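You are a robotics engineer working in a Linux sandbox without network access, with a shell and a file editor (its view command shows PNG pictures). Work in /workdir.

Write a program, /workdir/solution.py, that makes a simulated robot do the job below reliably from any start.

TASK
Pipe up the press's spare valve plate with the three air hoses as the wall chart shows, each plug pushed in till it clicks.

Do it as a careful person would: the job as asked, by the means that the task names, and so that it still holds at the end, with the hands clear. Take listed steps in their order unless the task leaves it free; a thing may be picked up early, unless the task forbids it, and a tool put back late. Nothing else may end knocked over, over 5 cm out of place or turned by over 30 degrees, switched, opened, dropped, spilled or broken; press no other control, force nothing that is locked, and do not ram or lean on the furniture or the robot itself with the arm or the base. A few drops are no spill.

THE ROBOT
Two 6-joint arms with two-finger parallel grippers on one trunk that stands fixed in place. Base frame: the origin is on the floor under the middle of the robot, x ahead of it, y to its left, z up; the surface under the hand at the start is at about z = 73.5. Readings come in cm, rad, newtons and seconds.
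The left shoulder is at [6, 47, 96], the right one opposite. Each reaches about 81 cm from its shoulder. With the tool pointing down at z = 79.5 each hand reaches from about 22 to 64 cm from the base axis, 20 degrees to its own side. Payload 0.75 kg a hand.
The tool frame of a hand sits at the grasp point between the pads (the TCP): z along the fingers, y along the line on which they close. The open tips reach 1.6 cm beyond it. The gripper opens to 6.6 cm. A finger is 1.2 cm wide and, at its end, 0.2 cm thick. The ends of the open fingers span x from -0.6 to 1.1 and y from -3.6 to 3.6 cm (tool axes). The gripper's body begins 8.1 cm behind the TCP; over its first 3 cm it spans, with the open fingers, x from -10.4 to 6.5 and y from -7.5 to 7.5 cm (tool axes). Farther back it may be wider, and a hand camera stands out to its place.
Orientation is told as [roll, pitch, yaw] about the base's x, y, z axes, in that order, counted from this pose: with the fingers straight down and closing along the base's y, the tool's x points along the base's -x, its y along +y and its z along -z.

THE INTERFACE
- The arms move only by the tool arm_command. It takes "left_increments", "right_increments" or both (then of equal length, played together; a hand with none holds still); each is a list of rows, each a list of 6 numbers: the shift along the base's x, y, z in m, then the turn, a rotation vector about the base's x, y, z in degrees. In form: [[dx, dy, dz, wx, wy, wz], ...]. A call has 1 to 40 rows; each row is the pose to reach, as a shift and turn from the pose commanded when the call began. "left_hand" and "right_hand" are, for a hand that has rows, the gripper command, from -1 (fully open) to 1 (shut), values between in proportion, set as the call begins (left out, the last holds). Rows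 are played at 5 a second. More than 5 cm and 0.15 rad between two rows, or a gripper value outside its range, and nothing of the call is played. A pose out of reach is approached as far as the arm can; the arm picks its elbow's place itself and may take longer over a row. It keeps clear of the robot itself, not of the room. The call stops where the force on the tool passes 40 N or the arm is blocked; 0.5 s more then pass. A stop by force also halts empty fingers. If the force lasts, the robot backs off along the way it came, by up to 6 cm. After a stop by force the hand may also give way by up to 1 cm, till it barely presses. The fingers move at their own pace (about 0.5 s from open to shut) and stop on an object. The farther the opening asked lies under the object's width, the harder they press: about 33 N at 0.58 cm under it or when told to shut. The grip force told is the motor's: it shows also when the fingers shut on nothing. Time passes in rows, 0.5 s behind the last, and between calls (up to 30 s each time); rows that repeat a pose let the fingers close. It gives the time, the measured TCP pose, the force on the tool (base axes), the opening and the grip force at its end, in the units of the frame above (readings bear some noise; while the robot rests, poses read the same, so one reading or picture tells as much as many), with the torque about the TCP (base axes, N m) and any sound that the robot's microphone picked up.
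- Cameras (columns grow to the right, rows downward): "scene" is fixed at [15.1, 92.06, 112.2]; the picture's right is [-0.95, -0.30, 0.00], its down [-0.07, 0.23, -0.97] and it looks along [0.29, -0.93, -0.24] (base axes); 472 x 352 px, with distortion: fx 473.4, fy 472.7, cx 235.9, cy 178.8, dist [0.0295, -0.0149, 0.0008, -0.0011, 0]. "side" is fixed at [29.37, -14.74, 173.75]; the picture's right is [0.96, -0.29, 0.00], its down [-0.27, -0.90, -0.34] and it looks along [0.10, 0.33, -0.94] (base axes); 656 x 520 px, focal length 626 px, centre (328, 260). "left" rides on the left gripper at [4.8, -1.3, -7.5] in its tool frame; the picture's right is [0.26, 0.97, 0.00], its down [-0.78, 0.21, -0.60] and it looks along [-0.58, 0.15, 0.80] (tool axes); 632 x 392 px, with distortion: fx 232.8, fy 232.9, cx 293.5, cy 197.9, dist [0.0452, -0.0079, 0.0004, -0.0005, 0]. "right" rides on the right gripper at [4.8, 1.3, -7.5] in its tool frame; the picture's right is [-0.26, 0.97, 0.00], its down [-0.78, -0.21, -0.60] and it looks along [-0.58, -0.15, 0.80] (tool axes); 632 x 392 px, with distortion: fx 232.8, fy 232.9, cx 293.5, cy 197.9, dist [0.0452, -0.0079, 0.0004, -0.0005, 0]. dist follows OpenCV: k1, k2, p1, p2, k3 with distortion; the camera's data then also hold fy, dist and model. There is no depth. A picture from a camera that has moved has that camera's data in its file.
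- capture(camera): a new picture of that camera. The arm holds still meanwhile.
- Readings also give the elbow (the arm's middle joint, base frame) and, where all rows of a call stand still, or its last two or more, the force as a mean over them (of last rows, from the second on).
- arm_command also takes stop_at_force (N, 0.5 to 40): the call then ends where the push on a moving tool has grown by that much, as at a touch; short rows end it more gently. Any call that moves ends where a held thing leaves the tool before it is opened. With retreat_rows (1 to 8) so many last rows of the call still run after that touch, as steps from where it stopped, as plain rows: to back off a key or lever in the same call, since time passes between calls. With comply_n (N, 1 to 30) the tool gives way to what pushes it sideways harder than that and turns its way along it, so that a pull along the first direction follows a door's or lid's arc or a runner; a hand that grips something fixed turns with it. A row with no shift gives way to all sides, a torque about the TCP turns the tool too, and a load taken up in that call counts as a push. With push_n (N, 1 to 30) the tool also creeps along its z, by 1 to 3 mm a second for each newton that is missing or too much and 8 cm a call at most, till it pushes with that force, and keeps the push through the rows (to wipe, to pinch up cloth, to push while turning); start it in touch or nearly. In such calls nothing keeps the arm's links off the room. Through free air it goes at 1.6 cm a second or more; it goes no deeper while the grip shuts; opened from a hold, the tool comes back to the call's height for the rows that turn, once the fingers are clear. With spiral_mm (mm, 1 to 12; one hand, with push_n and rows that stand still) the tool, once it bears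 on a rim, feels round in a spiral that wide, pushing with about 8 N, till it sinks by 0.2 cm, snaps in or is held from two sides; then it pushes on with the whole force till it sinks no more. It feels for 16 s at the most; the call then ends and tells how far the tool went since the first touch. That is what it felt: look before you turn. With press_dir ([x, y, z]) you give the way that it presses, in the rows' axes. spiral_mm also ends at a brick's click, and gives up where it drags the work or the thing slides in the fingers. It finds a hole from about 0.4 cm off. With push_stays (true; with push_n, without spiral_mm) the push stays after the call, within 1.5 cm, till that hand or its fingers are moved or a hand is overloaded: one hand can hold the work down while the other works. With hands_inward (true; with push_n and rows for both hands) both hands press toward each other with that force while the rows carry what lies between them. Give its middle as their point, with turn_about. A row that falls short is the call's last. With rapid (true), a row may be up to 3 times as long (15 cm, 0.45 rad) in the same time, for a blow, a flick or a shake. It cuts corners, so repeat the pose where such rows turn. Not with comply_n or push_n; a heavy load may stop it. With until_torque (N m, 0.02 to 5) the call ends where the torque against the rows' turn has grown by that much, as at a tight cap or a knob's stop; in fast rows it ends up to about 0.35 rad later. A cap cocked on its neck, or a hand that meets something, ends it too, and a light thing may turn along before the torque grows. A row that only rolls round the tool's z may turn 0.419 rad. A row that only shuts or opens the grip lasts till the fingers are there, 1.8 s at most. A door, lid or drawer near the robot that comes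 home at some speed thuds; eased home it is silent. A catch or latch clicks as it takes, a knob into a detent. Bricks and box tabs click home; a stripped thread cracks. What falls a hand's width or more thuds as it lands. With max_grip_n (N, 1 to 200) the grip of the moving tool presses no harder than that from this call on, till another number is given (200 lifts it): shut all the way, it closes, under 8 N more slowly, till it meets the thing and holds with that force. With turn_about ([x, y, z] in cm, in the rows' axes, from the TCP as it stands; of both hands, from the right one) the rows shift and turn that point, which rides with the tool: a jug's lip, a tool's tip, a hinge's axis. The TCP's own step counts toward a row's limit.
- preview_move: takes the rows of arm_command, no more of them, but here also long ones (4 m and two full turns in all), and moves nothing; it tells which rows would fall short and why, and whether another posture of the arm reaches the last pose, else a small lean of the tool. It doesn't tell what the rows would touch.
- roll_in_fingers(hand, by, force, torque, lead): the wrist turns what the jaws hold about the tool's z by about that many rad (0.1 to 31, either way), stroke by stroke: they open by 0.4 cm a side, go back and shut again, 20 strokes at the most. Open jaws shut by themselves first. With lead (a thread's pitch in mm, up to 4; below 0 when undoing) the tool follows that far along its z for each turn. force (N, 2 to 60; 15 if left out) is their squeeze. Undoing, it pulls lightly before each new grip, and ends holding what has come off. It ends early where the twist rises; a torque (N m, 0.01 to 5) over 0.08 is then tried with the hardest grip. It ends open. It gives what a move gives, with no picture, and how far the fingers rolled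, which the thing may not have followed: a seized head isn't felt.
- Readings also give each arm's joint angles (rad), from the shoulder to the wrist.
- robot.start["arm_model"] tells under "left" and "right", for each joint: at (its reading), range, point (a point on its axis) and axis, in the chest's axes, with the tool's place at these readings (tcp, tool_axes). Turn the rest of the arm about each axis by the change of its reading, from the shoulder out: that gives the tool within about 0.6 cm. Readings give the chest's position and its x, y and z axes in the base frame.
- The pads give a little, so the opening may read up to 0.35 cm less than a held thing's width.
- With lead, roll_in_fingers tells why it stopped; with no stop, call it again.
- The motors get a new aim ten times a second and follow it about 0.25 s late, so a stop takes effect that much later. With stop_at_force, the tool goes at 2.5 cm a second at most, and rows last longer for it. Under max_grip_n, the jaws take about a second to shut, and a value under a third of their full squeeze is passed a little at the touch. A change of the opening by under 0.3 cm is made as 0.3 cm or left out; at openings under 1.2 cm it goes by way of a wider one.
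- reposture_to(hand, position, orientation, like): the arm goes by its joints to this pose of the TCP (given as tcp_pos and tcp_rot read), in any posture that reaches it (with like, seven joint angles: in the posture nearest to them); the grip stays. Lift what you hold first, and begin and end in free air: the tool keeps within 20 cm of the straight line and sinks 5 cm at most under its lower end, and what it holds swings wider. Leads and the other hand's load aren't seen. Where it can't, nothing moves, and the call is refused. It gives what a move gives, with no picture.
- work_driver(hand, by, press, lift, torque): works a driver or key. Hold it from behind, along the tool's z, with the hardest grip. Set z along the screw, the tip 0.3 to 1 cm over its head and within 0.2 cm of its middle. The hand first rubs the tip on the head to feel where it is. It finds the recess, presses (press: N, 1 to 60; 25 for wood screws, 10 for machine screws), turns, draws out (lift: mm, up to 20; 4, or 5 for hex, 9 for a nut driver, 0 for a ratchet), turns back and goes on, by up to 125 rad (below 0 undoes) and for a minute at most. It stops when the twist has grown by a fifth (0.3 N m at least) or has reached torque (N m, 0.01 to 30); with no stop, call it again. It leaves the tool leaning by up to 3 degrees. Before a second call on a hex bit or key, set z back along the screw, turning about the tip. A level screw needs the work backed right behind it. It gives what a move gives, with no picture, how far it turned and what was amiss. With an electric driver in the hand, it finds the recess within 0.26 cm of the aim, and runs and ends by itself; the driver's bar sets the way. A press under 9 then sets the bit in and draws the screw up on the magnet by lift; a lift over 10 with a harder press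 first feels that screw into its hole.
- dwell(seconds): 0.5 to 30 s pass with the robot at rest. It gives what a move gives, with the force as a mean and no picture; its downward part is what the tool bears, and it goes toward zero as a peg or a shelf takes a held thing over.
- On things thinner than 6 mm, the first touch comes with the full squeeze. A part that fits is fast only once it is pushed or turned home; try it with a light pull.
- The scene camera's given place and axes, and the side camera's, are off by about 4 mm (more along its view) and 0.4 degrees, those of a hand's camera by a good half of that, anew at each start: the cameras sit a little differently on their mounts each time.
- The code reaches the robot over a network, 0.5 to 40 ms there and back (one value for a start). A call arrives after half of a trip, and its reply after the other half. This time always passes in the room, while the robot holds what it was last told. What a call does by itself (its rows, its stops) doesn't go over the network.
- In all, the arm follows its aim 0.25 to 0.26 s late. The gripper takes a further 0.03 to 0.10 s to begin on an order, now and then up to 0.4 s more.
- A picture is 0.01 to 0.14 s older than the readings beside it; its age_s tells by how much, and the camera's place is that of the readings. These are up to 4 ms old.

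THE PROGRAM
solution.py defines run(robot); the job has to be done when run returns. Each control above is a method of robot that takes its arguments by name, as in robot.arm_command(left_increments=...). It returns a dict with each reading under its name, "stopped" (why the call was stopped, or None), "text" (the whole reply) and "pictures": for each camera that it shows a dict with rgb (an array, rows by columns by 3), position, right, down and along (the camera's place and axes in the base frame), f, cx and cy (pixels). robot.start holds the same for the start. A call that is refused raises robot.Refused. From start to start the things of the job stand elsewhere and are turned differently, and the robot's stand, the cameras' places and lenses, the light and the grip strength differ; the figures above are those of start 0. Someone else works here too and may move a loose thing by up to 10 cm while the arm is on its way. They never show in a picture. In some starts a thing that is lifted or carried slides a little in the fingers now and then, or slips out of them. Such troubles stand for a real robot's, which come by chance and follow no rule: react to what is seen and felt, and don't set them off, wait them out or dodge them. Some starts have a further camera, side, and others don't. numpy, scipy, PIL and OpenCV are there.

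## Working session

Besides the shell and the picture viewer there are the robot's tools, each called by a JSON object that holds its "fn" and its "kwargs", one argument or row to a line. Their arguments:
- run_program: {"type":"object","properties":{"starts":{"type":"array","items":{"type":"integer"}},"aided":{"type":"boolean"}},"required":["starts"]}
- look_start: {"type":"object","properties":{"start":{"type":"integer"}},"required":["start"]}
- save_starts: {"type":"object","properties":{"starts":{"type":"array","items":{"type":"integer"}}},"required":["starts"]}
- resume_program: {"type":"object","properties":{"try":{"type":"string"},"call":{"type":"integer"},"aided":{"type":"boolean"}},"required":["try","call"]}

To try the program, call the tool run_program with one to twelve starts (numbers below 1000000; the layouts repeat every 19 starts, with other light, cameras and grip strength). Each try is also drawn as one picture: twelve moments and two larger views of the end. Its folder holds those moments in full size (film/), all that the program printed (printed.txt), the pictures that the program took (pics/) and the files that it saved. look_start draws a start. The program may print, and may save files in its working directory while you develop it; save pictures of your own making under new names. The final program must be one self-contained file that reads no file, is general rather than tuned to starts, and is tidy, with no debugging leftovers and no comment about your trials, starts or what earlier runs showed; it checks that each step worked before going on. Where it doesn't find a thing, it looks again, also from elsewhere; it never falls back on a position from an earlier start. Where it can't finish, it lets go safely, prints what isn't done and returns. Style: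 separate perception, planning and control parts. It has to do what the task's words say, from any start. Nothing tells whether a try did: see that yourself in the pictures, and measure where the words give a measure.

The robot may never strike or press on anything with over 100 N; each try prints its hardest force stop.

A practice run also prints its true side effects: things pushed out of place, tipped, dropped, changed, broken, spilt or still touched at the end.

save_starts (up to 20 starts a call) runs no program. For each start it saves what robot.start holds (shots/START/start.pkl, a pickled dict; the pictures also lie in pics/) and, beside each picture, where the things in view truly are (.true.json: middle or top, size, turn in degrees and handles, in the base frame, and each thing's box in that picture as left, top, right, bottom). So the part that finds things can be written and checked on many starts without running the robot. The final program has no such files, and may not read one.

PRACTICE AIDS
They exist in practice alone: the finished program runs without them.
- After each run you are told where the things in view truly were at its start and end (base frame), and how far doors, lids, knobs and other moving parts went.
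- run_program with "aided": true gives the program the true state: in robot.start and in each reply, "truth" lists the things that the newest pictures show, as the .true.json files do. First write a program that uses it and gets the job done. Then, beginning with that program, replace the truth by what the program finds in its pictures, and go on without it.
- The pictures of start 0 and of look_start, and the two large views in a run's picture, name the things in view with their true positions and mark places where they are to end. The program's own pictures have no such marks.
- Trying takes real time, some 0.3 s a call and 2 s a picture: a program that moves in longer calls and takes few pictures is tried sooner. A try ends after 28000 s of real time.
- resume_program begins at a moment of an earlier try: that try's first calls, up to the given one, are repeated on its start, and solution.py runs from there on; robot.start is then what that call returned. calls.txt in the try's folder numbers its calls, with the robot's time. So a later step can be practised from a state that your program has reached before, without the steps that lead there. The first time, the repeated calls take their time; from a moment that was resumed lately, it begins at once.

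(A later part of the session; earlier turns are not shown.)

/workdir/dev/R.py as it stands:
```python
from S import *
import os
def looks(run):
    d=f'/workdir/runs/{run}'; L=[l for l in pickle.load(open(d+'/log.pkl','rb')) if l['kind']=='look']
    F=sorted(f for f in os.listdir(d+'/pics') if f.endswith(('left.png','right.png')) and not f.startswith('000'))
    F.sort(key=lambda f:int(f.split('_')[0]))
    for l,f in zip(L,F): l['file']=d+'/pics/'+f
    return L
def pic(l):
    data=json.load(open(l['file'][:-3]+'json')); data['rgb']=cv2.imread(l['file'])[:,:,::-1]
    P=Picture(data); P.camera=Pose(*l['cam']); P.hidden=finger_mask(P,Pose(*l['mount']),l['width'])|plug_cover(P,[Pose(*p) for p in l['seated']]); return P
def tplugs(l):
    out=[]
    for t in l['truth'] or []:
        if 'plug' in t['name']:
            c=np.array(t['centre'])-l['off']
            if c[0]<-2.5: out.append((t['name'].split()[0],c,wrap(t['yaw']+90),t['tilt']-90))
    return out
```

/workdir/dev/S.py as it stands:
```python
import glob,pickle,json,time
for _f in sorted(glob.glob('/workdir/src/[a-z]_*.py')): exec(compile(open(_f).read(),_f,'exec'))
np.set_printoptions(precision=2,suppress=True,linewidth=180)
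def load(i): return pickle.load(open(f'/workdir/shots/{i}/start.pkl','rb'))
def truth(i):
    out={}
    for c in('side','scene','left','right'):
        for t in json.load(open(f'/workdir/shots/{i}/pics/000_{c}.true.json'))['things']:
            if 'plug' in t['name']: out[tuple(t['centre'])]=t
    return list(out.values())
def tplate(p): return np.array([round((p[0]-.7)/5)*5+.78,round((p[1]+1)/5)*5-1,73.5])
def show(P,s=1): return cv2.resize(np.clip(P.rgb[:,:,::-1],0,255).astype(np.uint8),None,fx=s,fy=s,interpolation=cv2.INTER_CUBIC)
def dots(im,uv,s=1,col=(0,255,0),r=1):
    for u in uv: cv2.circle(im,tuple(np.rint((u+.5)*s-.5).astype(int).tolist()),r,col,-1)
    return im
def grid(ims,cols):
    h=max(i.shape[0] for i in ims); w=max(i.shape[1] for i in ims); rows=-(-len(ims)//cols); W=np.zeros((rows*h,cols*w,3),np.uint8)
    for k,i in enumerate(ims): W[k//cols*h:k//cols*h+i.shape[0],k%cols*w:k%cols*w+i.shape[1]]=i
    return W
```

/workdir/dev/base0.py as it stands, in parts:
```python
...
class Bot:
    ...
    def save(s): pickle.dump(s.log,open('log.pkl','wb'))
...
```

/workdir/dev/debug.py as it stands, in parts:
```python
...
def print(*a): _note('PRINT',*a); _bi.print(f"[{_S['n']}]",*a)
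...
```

View /workdir/v/r25_14.png

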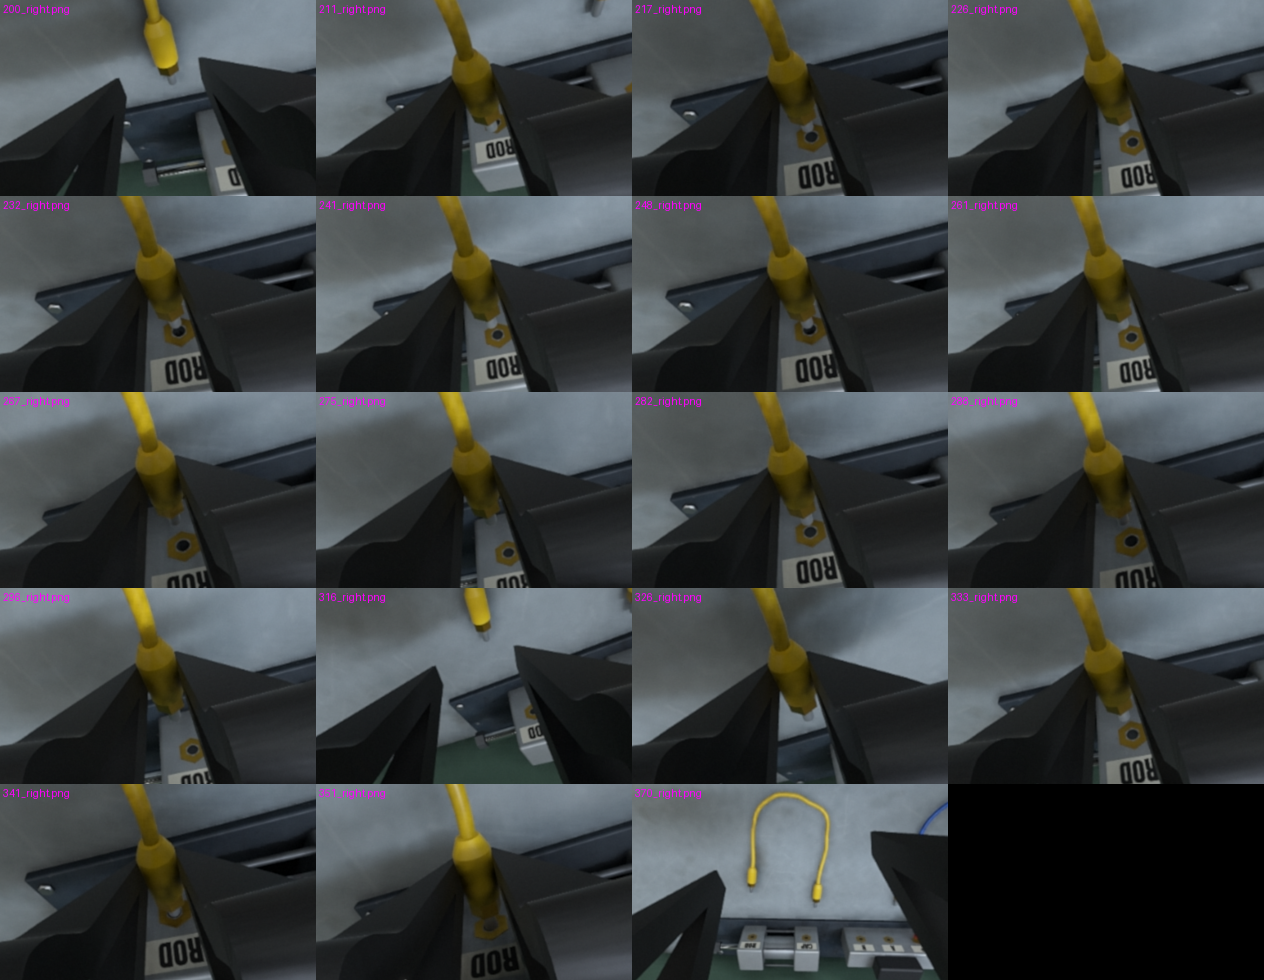

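```bash
cd /workdir/runs/025_start627280 && python3 - <<'E'
from PIL import Image, ImageDraw
sel=[217,219,232,235,248,254,265,267,269,271,286,288,292,337,341,345,348,351,352,331]
W,H=240,260
im=Image.new('RGB',(W*5,H*4))
for i,n in enumerate(sel):
    p=Image.open(f'pics/{n}_right.png').convert('RGB').crop((242,125,362,255)).resize((W,H),Image.LANCZOS).point(lambda v:min(255,int(v*1.7)))
    ImageDraw.Draw(p).text((3,3),str(n),fill=(255,0,255))
    im.paste(p,((i%5)*W,(i//5)*H))
im.save('/workdir/v/r25_14b.png'); print(im.size)
E
cat /workdir/src/f_arm.py
```

```text
(1200, 1040)
# ======================================================================================
# Control: one arm
# ======================================================================================

class Calibration:
    """Where the tool truly is at given joint readings, learnt from sights of the plate (a Kalman filter).

    The state holds joint offsets, a shift of the whole arm, and a small error that fades as the tool travels.
    """
    LOCAL = spread(0.08, 0.35)
    UNKNOWN = block_diag(np.diag(np.radians([0.7, 0.7, 0.8, 2.2, 2.2, 2.2]) ** 2), 0.7 ** 2 * np.eye(3), LOCAL)

    def __init__(self, kinematics, to_work):
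        self.kinematics, self.to_work = kinematics, to_work
        self.state, self.covariance = np.zeros(15), self.UNKNOWN.copy()

    def pose(self, joints):
        offsets, shift, local = np.split(self.state, [6, 9])
        return (self.to_work @ self.kinematics.pose(joints + offsets)).moved(shift + local[:3], local[3:])

    def joints(self, pose):
        offsets, shift, local = np.split(self.state, [6, 9])
        return self.kinematics.joints(self.to_work.inv() @ pose.moved(-shift - local[:3], -local[3:])) - offsets

    def jacobian(self, joints):
        return block_diag(self.to_work.R, self.to_work.R) @ self.kinematics.jacobian(joints + self.state[:6])

    def travelled(self, distance):
        fade = np.r_[np.ones(9), np.full(6, np.exp(-distance / 4))]
        self.state *= fade
        self.covariance *= np.outer(fade, fade)
        self.covariance[9:, 9:] += (1 - fade[-1] ** 2) * self.LOCAL

    def loaded(self, force):
        self.covariance[9:, 9:] += 0.1 * force * self.LOCAL

    def update(self, joints, measure):
        """Learns from measure(covariance of the tool's pose, least evidence), which gives a Fit or None.

        Where the sight doesn't fit what is known so far, that is doubted, on stronger evidence.
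        """
        effect = np.c_[self.jacobian(joints), np.eye(6, 3), np.eye(6)]
        for covariance, least in ((self.covariance, 25), (self.covariance + self.UNKNOWN, 45)):
            prior = effect @ covariance @ effect.T + spread(0.02, 0.08)
            fit = measure(prior, least)
            if fit:
                gain = covariance @ effect.T @ np.linalg.inv(prior)
                self.state += gain @ fit.change
                self.covariance = covariance - gain @ (prior - fit.covariance) @ gain.T
                return True
        return False


LEVER = np.array([1, 1, 1, 10, 10, 10])  # weighs turns against shifts: a radian counts as 10 cm


def span(start, end):
    return np.linalg.norm(start.to(end) * LEVER)


def between(start, end, shift, spin):
    """Poses on the straight way to the end, in steps of at most so many cm and rad."""
    way = start.to(end)
    count = int(np.ceil(max(np.linalg.norm(way[:3]) / shift, np.linalg.norm(way[3:]) / spin, 1e-6)))
    return [start.moved(*np.split(way * (k + 1) / count, 2)) for k in range(count)]


class Arm:
    """Moves one arm in the work frame. `lag` is how far each joint's command lies beyond the joint."""
    PLAY = np.radians([0.12, 0.85, 0.3, 0.1, 0.12, 0.1])  # the lag that friction holds
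    GIVE = np.radians([0.37, 0.22, 0.145, 1.5, 0.25, 1.5]) / 100  # lag for each N cm of load
    FULL_OPENING = 6.6

    def __init__(self, robot, name, to_work):
        self.robot, self.name, self.side = robot, name, 1 if name == "left" else -1
        self.kinematics = Kinematics(robot.start["arm_model"][name], np.array(robot.start["chest position"]))
        self.calibration = Calibration(self.kinematics, to_work)
        self.lag, self.clicked, self.located = np.zeros(6), False, False
        self.read(robot.start)
        picture = Picture(robot.start["pictures"][name])
        self.reported_mount = self.mount = self.kinematics.pose(self.joints).inv() @ picture.reported
        self.mount_share = 0.6
        self.find_mount(picture)
        self.insertion_cost = cache(lambda port, tilt: plan_insertion(self, port, nominal_hold(tilt))[0])

    @property
    def pose(self):
        return self.calibration.pose(self.joints)

    def find_mount(self, picture):
        """Takes the camera's place on the tool from the best sight of the open fingers so far."""
        if self.mount_share < 0.9 and self.width > self.FULL_OPENING - 0.2:
            fit = fit_mount(picture, self.reported_mount, self.width)
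            if fit.share > self.mount_share:
                self.mount, self.mount_share = self.reported_mount.moved(fit.change[:3], fit.change[3:]), fit.share

    def strain(self, pose, slack=False):
        """How awkward a pose is for this arm; infinite where it is out of reach, or nearly so unless with slack."""
        reach = np.linalg.norm(self.kinematics.wrist(self.calibration.to_work.inv() @ pose))
        _, _, _, roll, bend, spin = joints = self.calibration.joints(pose)
        if not (20 < reach < 58.3 + 1.4 * slack and 0.22 - 0.12 * slack < bend < 2.1
                and abs(roll) < 2.1 + 0.5 * slack and abs(spin) < 2.8 + 0.2 * slack
                and self.kinematics.deck_gap(self.kinematics.pose(joints)) > 4.6 - 0.8 * slack):
            return np.inf
        return sum(max(0, excess) ** 2 for excess in ((reach - 52) / 4, (0.55 - bend) / 0.2, (abs(roll) - 1.2) / 0.5))

    def read(self, reply):
        axes = Rotation.from_euler("xyz", reply[self.name + "_tcp_rot"]).as_matrix() @ TOOL_DOWN
        self.joints = self.kinematics.joints(Pose(axes, reply[self.name + "_tcp_pos"]))
        self.force = self.calibration.to_work.R @ reply[self.name + "_force"]
        self.width = reply[self.name + "_width"]
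        self.stopped = reply["stopped"]
        self.fell_short = self.name + " hand out of reach" in reply["text"]
        self.listen(reply)

    def listen(self, reply):
        self.clicked |= any(sound in str(reply.get("heard")) for sound in ("snap", "click"))

    def look(self, plugs):
        """Takes a picture and learns from the plate in it where the hand is. Plugs may cover the plate."""
        reply = self.robot.capture(camera=self.name)
        self.listen(reply)
        picture = Picture(reply["pictures"][self.name])
        joints = self.kinematics.joints(picture.reported @ self.reported_mount.inv())
        self.lag, self.joints = self.lag - wrap_angles(joints - self.joints), joints
        self.find_mount(picture)
        picture.hidden = finger_mask(picture, self.mount, self.width)
        picture.camera = self.pose @ self.mount
        covered = hose_cover(picture) | plug_cover(picture, plugs)
        self.located = self.calibration.update(joints, partial(locate_camera, picture, self.pose, self.mount, covered))
        picture.camera = self.pose @ self.mount
        return picture

    def command(self, aims, **options):
        """Plays a list of joint commands, and comes to rest at the last."""
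        before, origin = self.pose, self.kinematics.pose(self.joints + self.lag)
        poses = [origin]
        for aim in aims:
            poses += between(poses[-1], self.kinematics.pose(aim), 4.5, 0.14)
        poses = poses[1:] + poses[-1:] * 2
        for first in range(0, len(poses), 40):
            ways = [origin.to(pose) for pose in poses[first:first + 40]]
            rows = [[*(way[:3] / 100), *np.degrees(way[3:])] for way in ways]
            try:
                self.read(self.robot.arm_command(**{self.name + "_increments": np.array(rows).tolist()}, **options))
            except self.robot.Refused as refusal:
                self.stopped = str(refusal)
            origin = poses[first + len(rows) - 1]
            if self.fell_short and span(origin, self.kinematics.pose(self.joints)) > 1.5:
                self.stopped = self.stopped or "the pose is out of its reach"
            if self.stopped:
                break
        self.lag = np.zeros(6) if self.stopped else wrap_angles(aims[-1] - self.joints)
        self.calibration.travelled(span(before, self.pose))
        return not self.stopped

    def stages(self, start, goal):
        """Halves a wide turn of the hand, so that the wrist goes round the way that it can."""
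        if np.linalg.norm(start.to(goal)[3:]) < 1.5:
            return [goal]
        middle = self.calibration.pose((self.calibration.joints(start) + self.calibration.joints(goal)) / 2)
        return [Pose(middle.R, (start.p + goal.p) / 2), goal]

    def move(self, *goals, pace=2.5, contact=False, **options):
        """Goes through the poses on straight lines, taking up each joint's play where it turns back."""
        poses = [self.pose]
        for goal in goals:
            for stage in self.stages(poses[-1], goal):
                poses += between(poses[-1], stage, pace, 0.035 * pace)
        aims, previous, play = [], self.joints, np.clip(self.lag, -self.PLAY, self.PLAY)
        for pose in poses[1:]:
            joints = self.calibration.joints(pose)
            play = np.clip(play + 10 * wrap_angles(joints - previous), -self.PLAY, self.PLAY)
            aims.append(joints + play)
            previous = joints
        start = self.joints
        done = self.command(aims, **options)
        if done and not contact:
            moved = np.abs(wrap_angles(self.joints - start)) > np.radians(0.25)
            self.lag = np.where(moved & (np.abs(play) >= self.PLAY), play, np.clip(self.lag, -self.PLAY, self.PLAY))
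        return done

    def nudge(self, way, force, point):
        """Moves the tool a little way (shift, turn) while it presses with more force at a point."""
        jacobian = self.calibration.jacobian(self.joints)
        wrench = np.r_[force, np.cross(point - self.pose.p, force)]
        scaled = jacobian * LEVER[:, None]
        step = np.linalg.solve(scaled.T @ scaled + 0.5 * np.eye(6), scaled.T @ (way * LEVER))
        self.calibration.loaded(np.linalg.norm(force))
        return self.command([self.joints + self.lag + step + self.GIVE * (jacobian.T @ wrench)])

    def relax(self):
        return self.command([self.joints])

    def grip_option(self, opening):
        return {self.name + "_hand": float(np.clip(1 - 2 * opening / self.FULL_OPENING, -1, 1))}

    def grip(self, opening):
        return self.command([self.joints + self.lag] * 2, **self.grip_option(opening))
```

View /workdir/v/r25_14b.png

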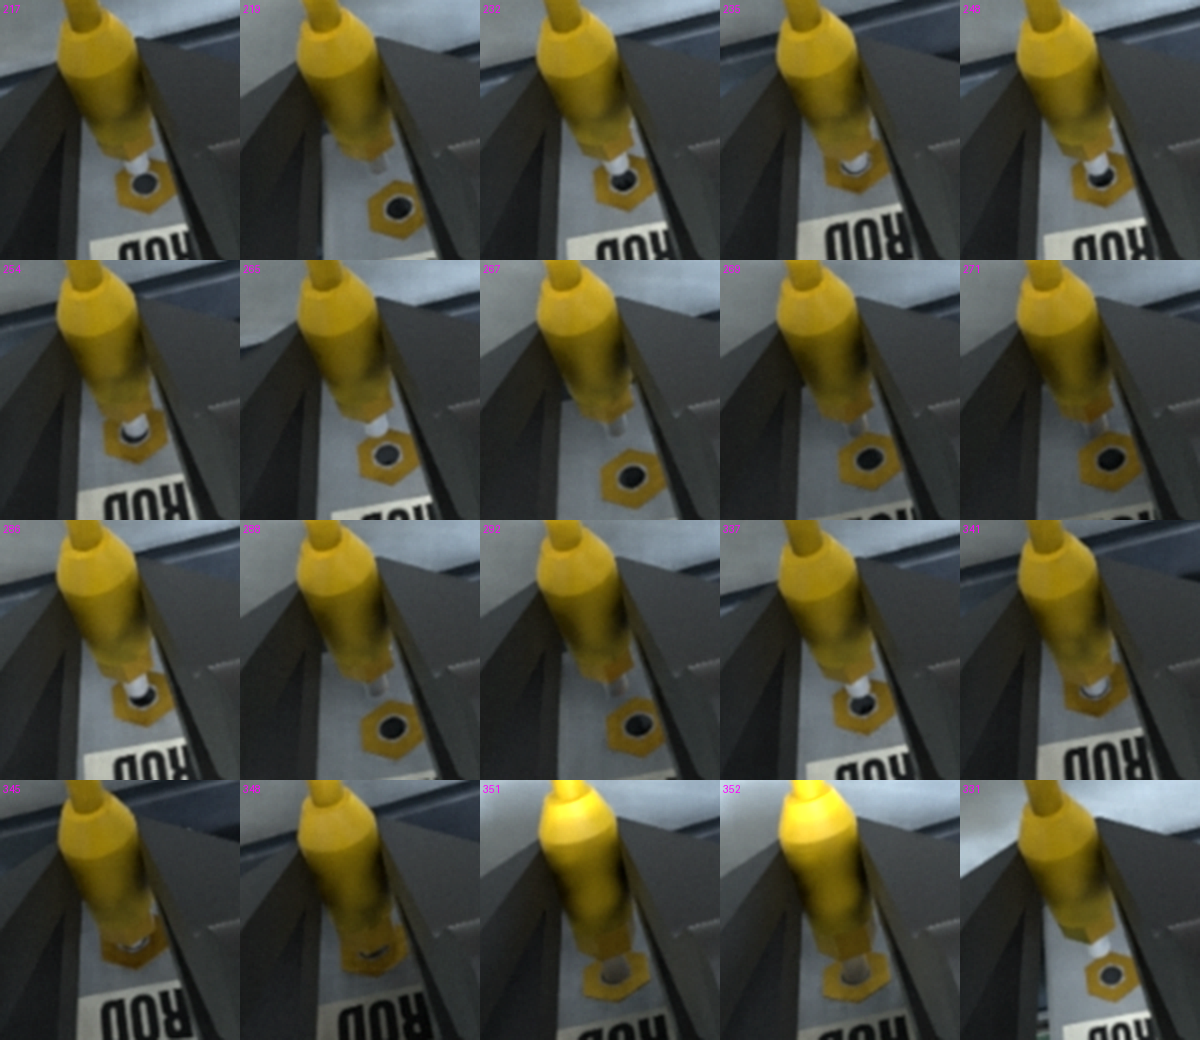

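```bash
cd /workdir && cat dev/build.sh; ls dev; cat dev/w11.py; echo ------; cat dev/x3.py; echo -----; cat dev/debug*.py 2>/dev/null | head -150
```

```text
#!/bin/bash
cd /workdir; cat src/[a-z]_*.py > solution.py
[ "$1" = final ] || cat dev/debug.py >> solution.py
python -m py_compile solution.py
R.py
S.py
__pycache__
base0.py
build.sh
common.py
debug.py
drops.py
ed.py
fingercal.py
held.pkl
kin.py
lay.py
mk.sh
mm.py
mont.py
platecal.py
plates.pkl
src_013
src_016
src_017
src_final1
sum.sh
t1.py
t10.py
t11.py
t12.py
t2.py
t3.py
t4.py
t5.py
t6.py
t7.py
t8.py
t9.py
u1.py
u10.py
u11.py
u12.py
u13.py
u14.py
u15.py
u16.py
u17.py
u18.py
u19.py
u2.py
u20.py
u21.py
u22.py
u23.py
u24.py
u3.py
u4.py
u5.py
u6.py
u7.py
u8.py
u9.py
w1.py
w10.py
w11.py
w12.py
w13.py
w14.py
w15.py
w2.py
w3.py
w4.py
w5.py
w6.py
w7.py
w8.py
w9.py
x1.py
x2.py
x3.py
x4.py
from R import *
import sys
L=looks(sys.argv[1]); ims=[]
for n in sys.argv[2:]:
    l=min(L,key=lambda l:abs(l['n']-int(n))); im=show(pic(l)); cv2.putText(im,f"{l['n']} {l['arm']}",(5,20),0,.7,(0,255,255),2); ims.append(im)
cv2.imwrite('/workdir/v/a.png',grid(ims,2))
------
from S import *
import sys
rows=[]
for d in sorted(sum([glob.glob(f'/workdir/runs/{r}_start*') for r in sys.argv[1:]],[])):
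    L=[l for l in pickle.load(open(d+'/log.pkl','rb')) if l['kind']=='cmd']
    res={int(l[1:l.index(']')]):'True' in l for l in open(d+'/notes.txt') if ' enter ' in l}
    for n,ok in res.items():
        i=max(k for k,l in enumerate(L) if l['n']<n); j=i
        while L[j-1]['phase']=='enter' and n-L[j-1]['n']<=6 and L[j]['n']-L[j-1]['n']==1: j-=1
        seq=L[j-1:i+1]
        if any(l['truth'] is None for l in seq[:3]) or len(seq)<3: continue
        port=min(PORTS,key=lambda p:abs(PORTS[p]-seq[0]['truth'][1]))
        tip=[l['tcp']-seq[0]['tcp'] for l in seq[:3]]
        t0=seq[0]['truth'][:3]+[2.55+0.03,-PORTS[port],-4.45]
        dq=[np.degrees(l['joints']-l['pre'][0]) for l in seq[1:3]]; da=[np.degrees(l['aim']-l['pre'][0]-l['pre'][1]) for l in seq[1:3]]
        rows.append((d[-2:],n,port,seq[0]['arm'][0],ok,t0,t0+tip[1],t0+tip[2],da[0],dq[0],da[1],dq[1],np.degrees(seq[1]['pre'][1])))
for r in rows:
    if not r[4]: print(*r[:5],*r[5:8],'| cmd',r[8][:3],'got',r[9][:3],'| cmd',r[10][:3],'got',r[11][:3],'lag',r[12][:3])
for port in PORTS:
  for a in 'lr':
    R=[r for r in rows if r[2]==port and r[3]==a]
    if R: print(port,a,len(R),'ok %.2f'%np.mean([r[4] for r in R]),*[f'{np.mean([r[k] for r in R],0)}±{np.std([r[k] for r in R],0)}' for k in (5,6,7)])
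-----


# ---- development hooks
import pickle as _pk, time as _tm, traceback as _tb, builtins as _bi
np.set_printoptions(precision=2,suppress=True,linewidth=200)
_NOSIDE=False
_L=[]; _T=[]; _S={'last':None,'n':0,'pic':0,'phase':''}
def _note(*a): _T.append(f"[{_S['n']:3d}] "+' '.join(str(x) for x in a))
def print(*a): _note('PRINT',*a); _bi.print(f"[{_S['n']}]",*a)
class _Rec:
    def __init__(s,r):
        s.r=r; s.start=r.start; s.Refused=r.Refused; _S['last']=r.start
        if _NOSIDE: s.start=dict(r.start,pictures={k:v for k,v in r.start['pictures'].items() if k!='side'})
        if r.start.get('time_s',0)>0:
            _bi.print(list(r.start),list(r.start['pictures']))
            s.start=dict(r.start); s.start.update(r.arm_command(left_increments=[[0]*6]*3,right_increments=[[0]*6]*3,left_hand=-1,right_hand=-1)); s.start['pictures']={}
            for c in('scene','side','left','right'):
                try: s.start['pictures'][c]=r.capture(camera=c)['pictures'][c]
                except r.Refused: pass
    def __getattr__(s,k):
        f=getattr(s.r,k)
        def g(**kw):
            _S['n']+=1; out=f(**kw)
            if k=='arm_command': _S['last']=out
            if 'out of reach' in out.get('text',''): _note('   SHORT',out['text'].split('out of reach')[1][:260].replace('\n',' '))
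            if out.get('stopped') or out.get('heard'): _note('   >>',out.get('stopped'),out.get('heard'))
            return out
        return g
def _truth(hand):
    T=[t for t in _S['last'].get('truth') or [] if t['name']==f'{hand.colour} hose plug']
    if not T: return None
    p=np.array(_S['last'][hand.arm.name+'_tcp_pos']); t=min(T,key=lambda t:np.linalg.norm(t['centre']-p)); c=np.array(t['centre']); c[2]=(c[2]+np.mean(t['foot_top_z']))/2
    return np.r_[c-_S['off'],wrap(t['yaw']+90),t['tilt']-90]
def _state(hand):
    a=hand.arm; o=f'tcp {a.pose.p} F {a.force} w {a.width}'
    if hand.hold is not None:
        P=a.pose@hand.hold; e=np.r_[P.p,heading_of(P.R[:,0]),np.degrees(np.arcsin(P.R[2,0]))]; o=f'plug {e} F {a.force.round(1)} w {a.width}'; t=_truth(hand)
        if t is not None: o+=f' true {t}'
    return o
def _wrap(cls,name,after=None,before=None):
    f=getattr(cls,name)
    def g(s,*a,**k):
        if before: before(s,*a,**k)
        r=f(s,*a,**k)
        if after: after(s,r,*a,**k)
        return r
    setattr(cls,name,g)
def _job(s,r,*a):
    p=a[1].inv().p; _S['off']=np.array([round((p[0]-.7)/5)*5+.78,round((p[1]+1)/5)*5-1,73.5]); _S['job']=s; _note('plate',p)
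_wrap(Job,'__init__',_job)
_lc=locate_camera
def locate_camera(*a):
    _S['fit']=_lc(*a); return _S['fit']
def _look(s,r,*a,**k):
    s.fit=_S['fit']
    _L.append(dict(kind='look',n=_S['n'],arm=s.name,cam=(r.camera.R,r.camera.p),mount=(s.mount.R,s.mount.p),width=s.width,fit=s.fit and (s.fit.change,s.fit.agreeing,s.fit.share),truth=_S['last'].get('truth'),off=_S['off'],hold=(h:=_S['job'].hands[s]).hold and (h.hold.R,h.hold.p),colour=h.colour,seated=[(p.R,p.p) for p in h.seated_plugs()]))
    if not s.fit: _note('   no plate fit')
_wrap(Arm,'look',_look)
def _cmd0(s,aims,**k): _S['pre']=(s.joints.copy(),s.lag.copy(),s.force.copy())
def _cmd(s,r,aims,**k):
    h=_S['job'].hands[s]; _L.append(dict(kind='cmd',n=_S['n'],arm=s.name,pre=_S['pre'],aim=aims[-1],joints=s.joints.copy(),force=s.force.copy(),phase=_S['phase'],heard=s.clicked,J=s.calibration.jacobian(s.joints),tcp=s.pose.p,truth=_truth(h) if h.colour else None))
_wrap(Arm,'command',_cmd,_cmd0)
_wrap(Arm,'nudge',lambda s,r,*a:_note('    press',_state(_S['job'].hands[s]),s.clicked or ''))
_wrap(Job,'survey',lambda s,r,*a,**k:_note('survey',len(r[1]),'/'.join(sorted(s.seated)),' '.join('%s(%.1f %.1f %.1f|%d %d|%.2f)'%(p.colour[0],*p.pose.p,p.heading,np.degrees(np.arcsin(p.pose.R[2,0])),p.sureness) for p in r[0])))
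_wrap(Hand,'pick',lambda s,r,*a,**k:_note('  picked',_state(s)),lambda s,m:_note('PICK',m.plug.colour,m.plug.pose.p,round(m.plug.heading),m.grasp.arm.name,'tilt',m.grasp.tilt,'skew',m.grasp.skew,'cost %.1f'%m.grasp.cost,'->',m.port,m.place and (m.place.p,round(heading_of(m.place.R[:,0])))))
_wrap(Hand,'drag',None,lambda s,m:_note('DRAG',m.plug.colour,m.plug.pose.p,m.grasp.arm.name,'tilt',m.grasp.tilt,'skew',m.grasp.skew,'cost %.1f'%m.grasp.cost,m.handle.p,round(heading_of(m.handle.R[:,0])),'->',m.place.p,round(heading_of(m.place.R[:,0]))))
_fp=find_in_port
def find_in_port(pic,col,port):
    d=_fp(pic,col,port)
    if pic.camera.p[2]<26: _note('   DEPTH',port,d and round(d-HOME_DEPTH,2),[round(t['centre'][0]-_S['off'][0]+1.18,2) for t in _S['last'].get('truth') or [] if t['name']==col+' hose plug' and abs(t['centre'][1]-_S['off'][1]-PORTS[port])<1])
    return d
_wrap(Arm,'__init__',lambda s,r,*a:_note('mount',s.mount.p,s.mount_share))
_wrap(Hand,'sight',lambda s,r,*a:_note('   sight',r.pose.p,'%.0f %.0f'%(r.heading,np.degrees(np.arcsin(r.pose.R[2,0]))),'sure %.2f'%r.sureness,'tcp',s.arm.pose.p,'crowd %.2f'%crowding(r.picture,r.pose@Pose(p=GRIP_PLACE*X),3.4,1.5)))
_wrap(Arm,'grip',lambda s,r,o:_note('   grip',o,'tcp',s.pose.p,'F',s.force,'w',s.width))
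_wrap(Hand,'check_hold',lambda s,r,*a:_note('   hold',s.hold.p,'%.1f'%np.degrees(np.arctan2(s.hold.R[2,0],-s.hold.R[0,0])),_state(s),s.arm.fit and s.arm.fit.agreeing))
def _ph(n): return lambda s,*a,**k:_S.update(phase=n)
_wrap(Hand,'insert',None,lambda s,p:_note('INSERT',p,plan_insertion(s.arm,p,s.hold)))
_wrap(Hand,'enter',lambda s,r,*a:_note('   enter',r,_state(s)),_ph('enter'))
_wrap(Hand,'push_home',lambda s,r,*a:(_note('   home',r),_S.update(phase='')),_ph('push'))
_wrap(Hand,'put_down',None,lambda s,p=None:_note('PUT'))
_run=run
def run(robot):
    t=_tm.process_time()
    try: _run(_Rec(robot))
    except Exception: print(_tb.format_exc()[-900:])
    _note('cpu',_tm.process_time()-t)
    open('notes.txt','w').write('\n'.join(_T)+'\n'); _pk.dump(_L,open('log.pkl','wb'))
```

```bash
cd /workdir && cp solution.py dev/final1_solution.py && dev/build.sh && wc -l solution.py
```

```text
1884 solution.py
```

{"fn": "run_program", "kwargs": {
  "starts": [627280,114000],
  "aided": true
}}

```text
start 627280: the program ran to its end; ended at 675 s after 557 calls; force stops 0; side effects: none; picture: runs/026_start627280/film.png
truly, at the start (base frame, cm): red air hose middle [32.3, -4.1, 74.1]; red hose plug middle [42.7, -2.0, 74.2], turned -110.0 degrees; red hose plug middle [41.0, -11.0, 74.3], turned -100.0 degrees; blue air hose middle [33.6, 18.5, 73.9]; blue hose plug middle [43.7, 23.4, 74.2], turned -93.0 degrees; blue hose plug middle [43.1, 12.4, 74.2], turned -93.0 degrees; yellow air hose middle [34.6, -12.3, 73.9]; yellow hose plug middle [44.2, -6.4, 74.2], turned -88.0 degrees; yellow hose plug middle [44.6, -17.4, 74.2], turned -88.0 degrees
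truly, at the end (base frame, cm): red air hose middle [39.8, 21.1, 76.9]; red hose plug middle [49.6, 26.0, 78.0], turned -90.0 degrees; red hose plug middle [49.6, 16.0, 78.0], turned -90.0 degrees; blue air hose middle [40.0, 3.4, 77.0]; blue hose plug middle [49.6, 11.0, 78.0], turned -90.0 degrees; blue hose plug middle [49.6, -4.0, 78.0], turned -91.0 degrees; yellow air hose middle [40.6, -4.1, 77.0]; yellow hose plug middle [49.6, 6.0, 78.0], turned -89.0 degrees; yellow hose plug middle [49.6, -14.0, 78.0], turned -91.0 degrees; cork filler middle [18.5, 44.8, 75.1], turned 0.0 degrees; chestnut lift middle [25.1, 53.5, 75.2], turned 0.0 degrees; ribbed heel tip middle [17.5, 53.5, 75.3], turned -90.0 degrees; soling parts board middle [13.5, 55.0, 74.2], turned -90.0 degrees; white flannel cloth middle [35.6, -60.0, 75.7], its own corners [[35.2, -60.7, 73.6], [43.8, -69.8, 73.6], [35.6, -66.0, 79.6], [33.1, -46.5, 73.6]], 30% lying open; star nut middle [32.5, 65.5, 74.4], turned 90.0 degrees; right-foot leather outsole middle [13.5, 64.0, 75.1], turned 0.0 degrees
[214] the yellow plug sits badly in the fingers
[283] the yellow plug does not show between the fingers
[557] All six plugs are home.

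start 114000: the program ran to its end; ended at 601 s after 513 calls; force stops 0; side effects: none; picture: runs/026_start114000/film.png
truly, at the start (base frame, cm): red air hose middle [38.1, 19.1, 73.9]; red hose plug middle [49.3, 20.6, 74.2], turned -112.0 degrees; red hose plug middle [45.2, 10.4, 74.2], turned -112.0 degrees; blue air hose middle [25.7, 17.4, 73.8]; blue hose plug middle [32.0, 26.7, 74.2], turned -64.0 degrees; blue hose plug middle [37.1, 17.0, 74.3], turned -62.0 degrees; yellow air hose middle [38.1, -13.6, 73.9]; yellow hose plug middle [44.8, -4.5, 74.2], turned -65.0 degrees; yellow hose plug middle [49.4, -14.5, 74.2], turned -65.0 degrees
truly, at the end (base frame, cm): red air hose middle [44.8, 31.1, 76.8]; red hose plug middle [54.6, 36.0, 78.0], turned -90.0 degrees; red hose plug middle [54.6, 26.0, 78.0], turned -90.0 degrees; blue air hose middle [45.1, 13.4, 76.7]; blue hose plug middle [54.6, 21.0, 78.0], turned -90.0 degrees; blue hose plug middle [54.6, 6.0, 78.0], turned -90.0 degrees; yellow air hose middle [45.6, 6.0, 77.3]; yellow hose plug middle [54.6, 16.0, 78.0], turned -89.0 degrees; yellow hose plug middle [54.6, -3.9, 78.0], turned -92.0 degrees; white flannel cloth middle [40.6, -50.0, 75.7], its own corners [[40.2, -50.7, 73.6], [48.8, -59.8, 73.6], [40.6, -56.0, 79.6], [38.1, -36.5, 73.6]], 30% lying open; cork filler middle [23.5, 54.8, 75.1], turned 0.0 degrees; chestnut lift middle [30.1, 63.5, 75.2], turned 0.0 degrees; ribbed heel tip middle [22.5, 63.5, 75.3], turned -90.0 degrees
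[513] All six plugs are home.
```

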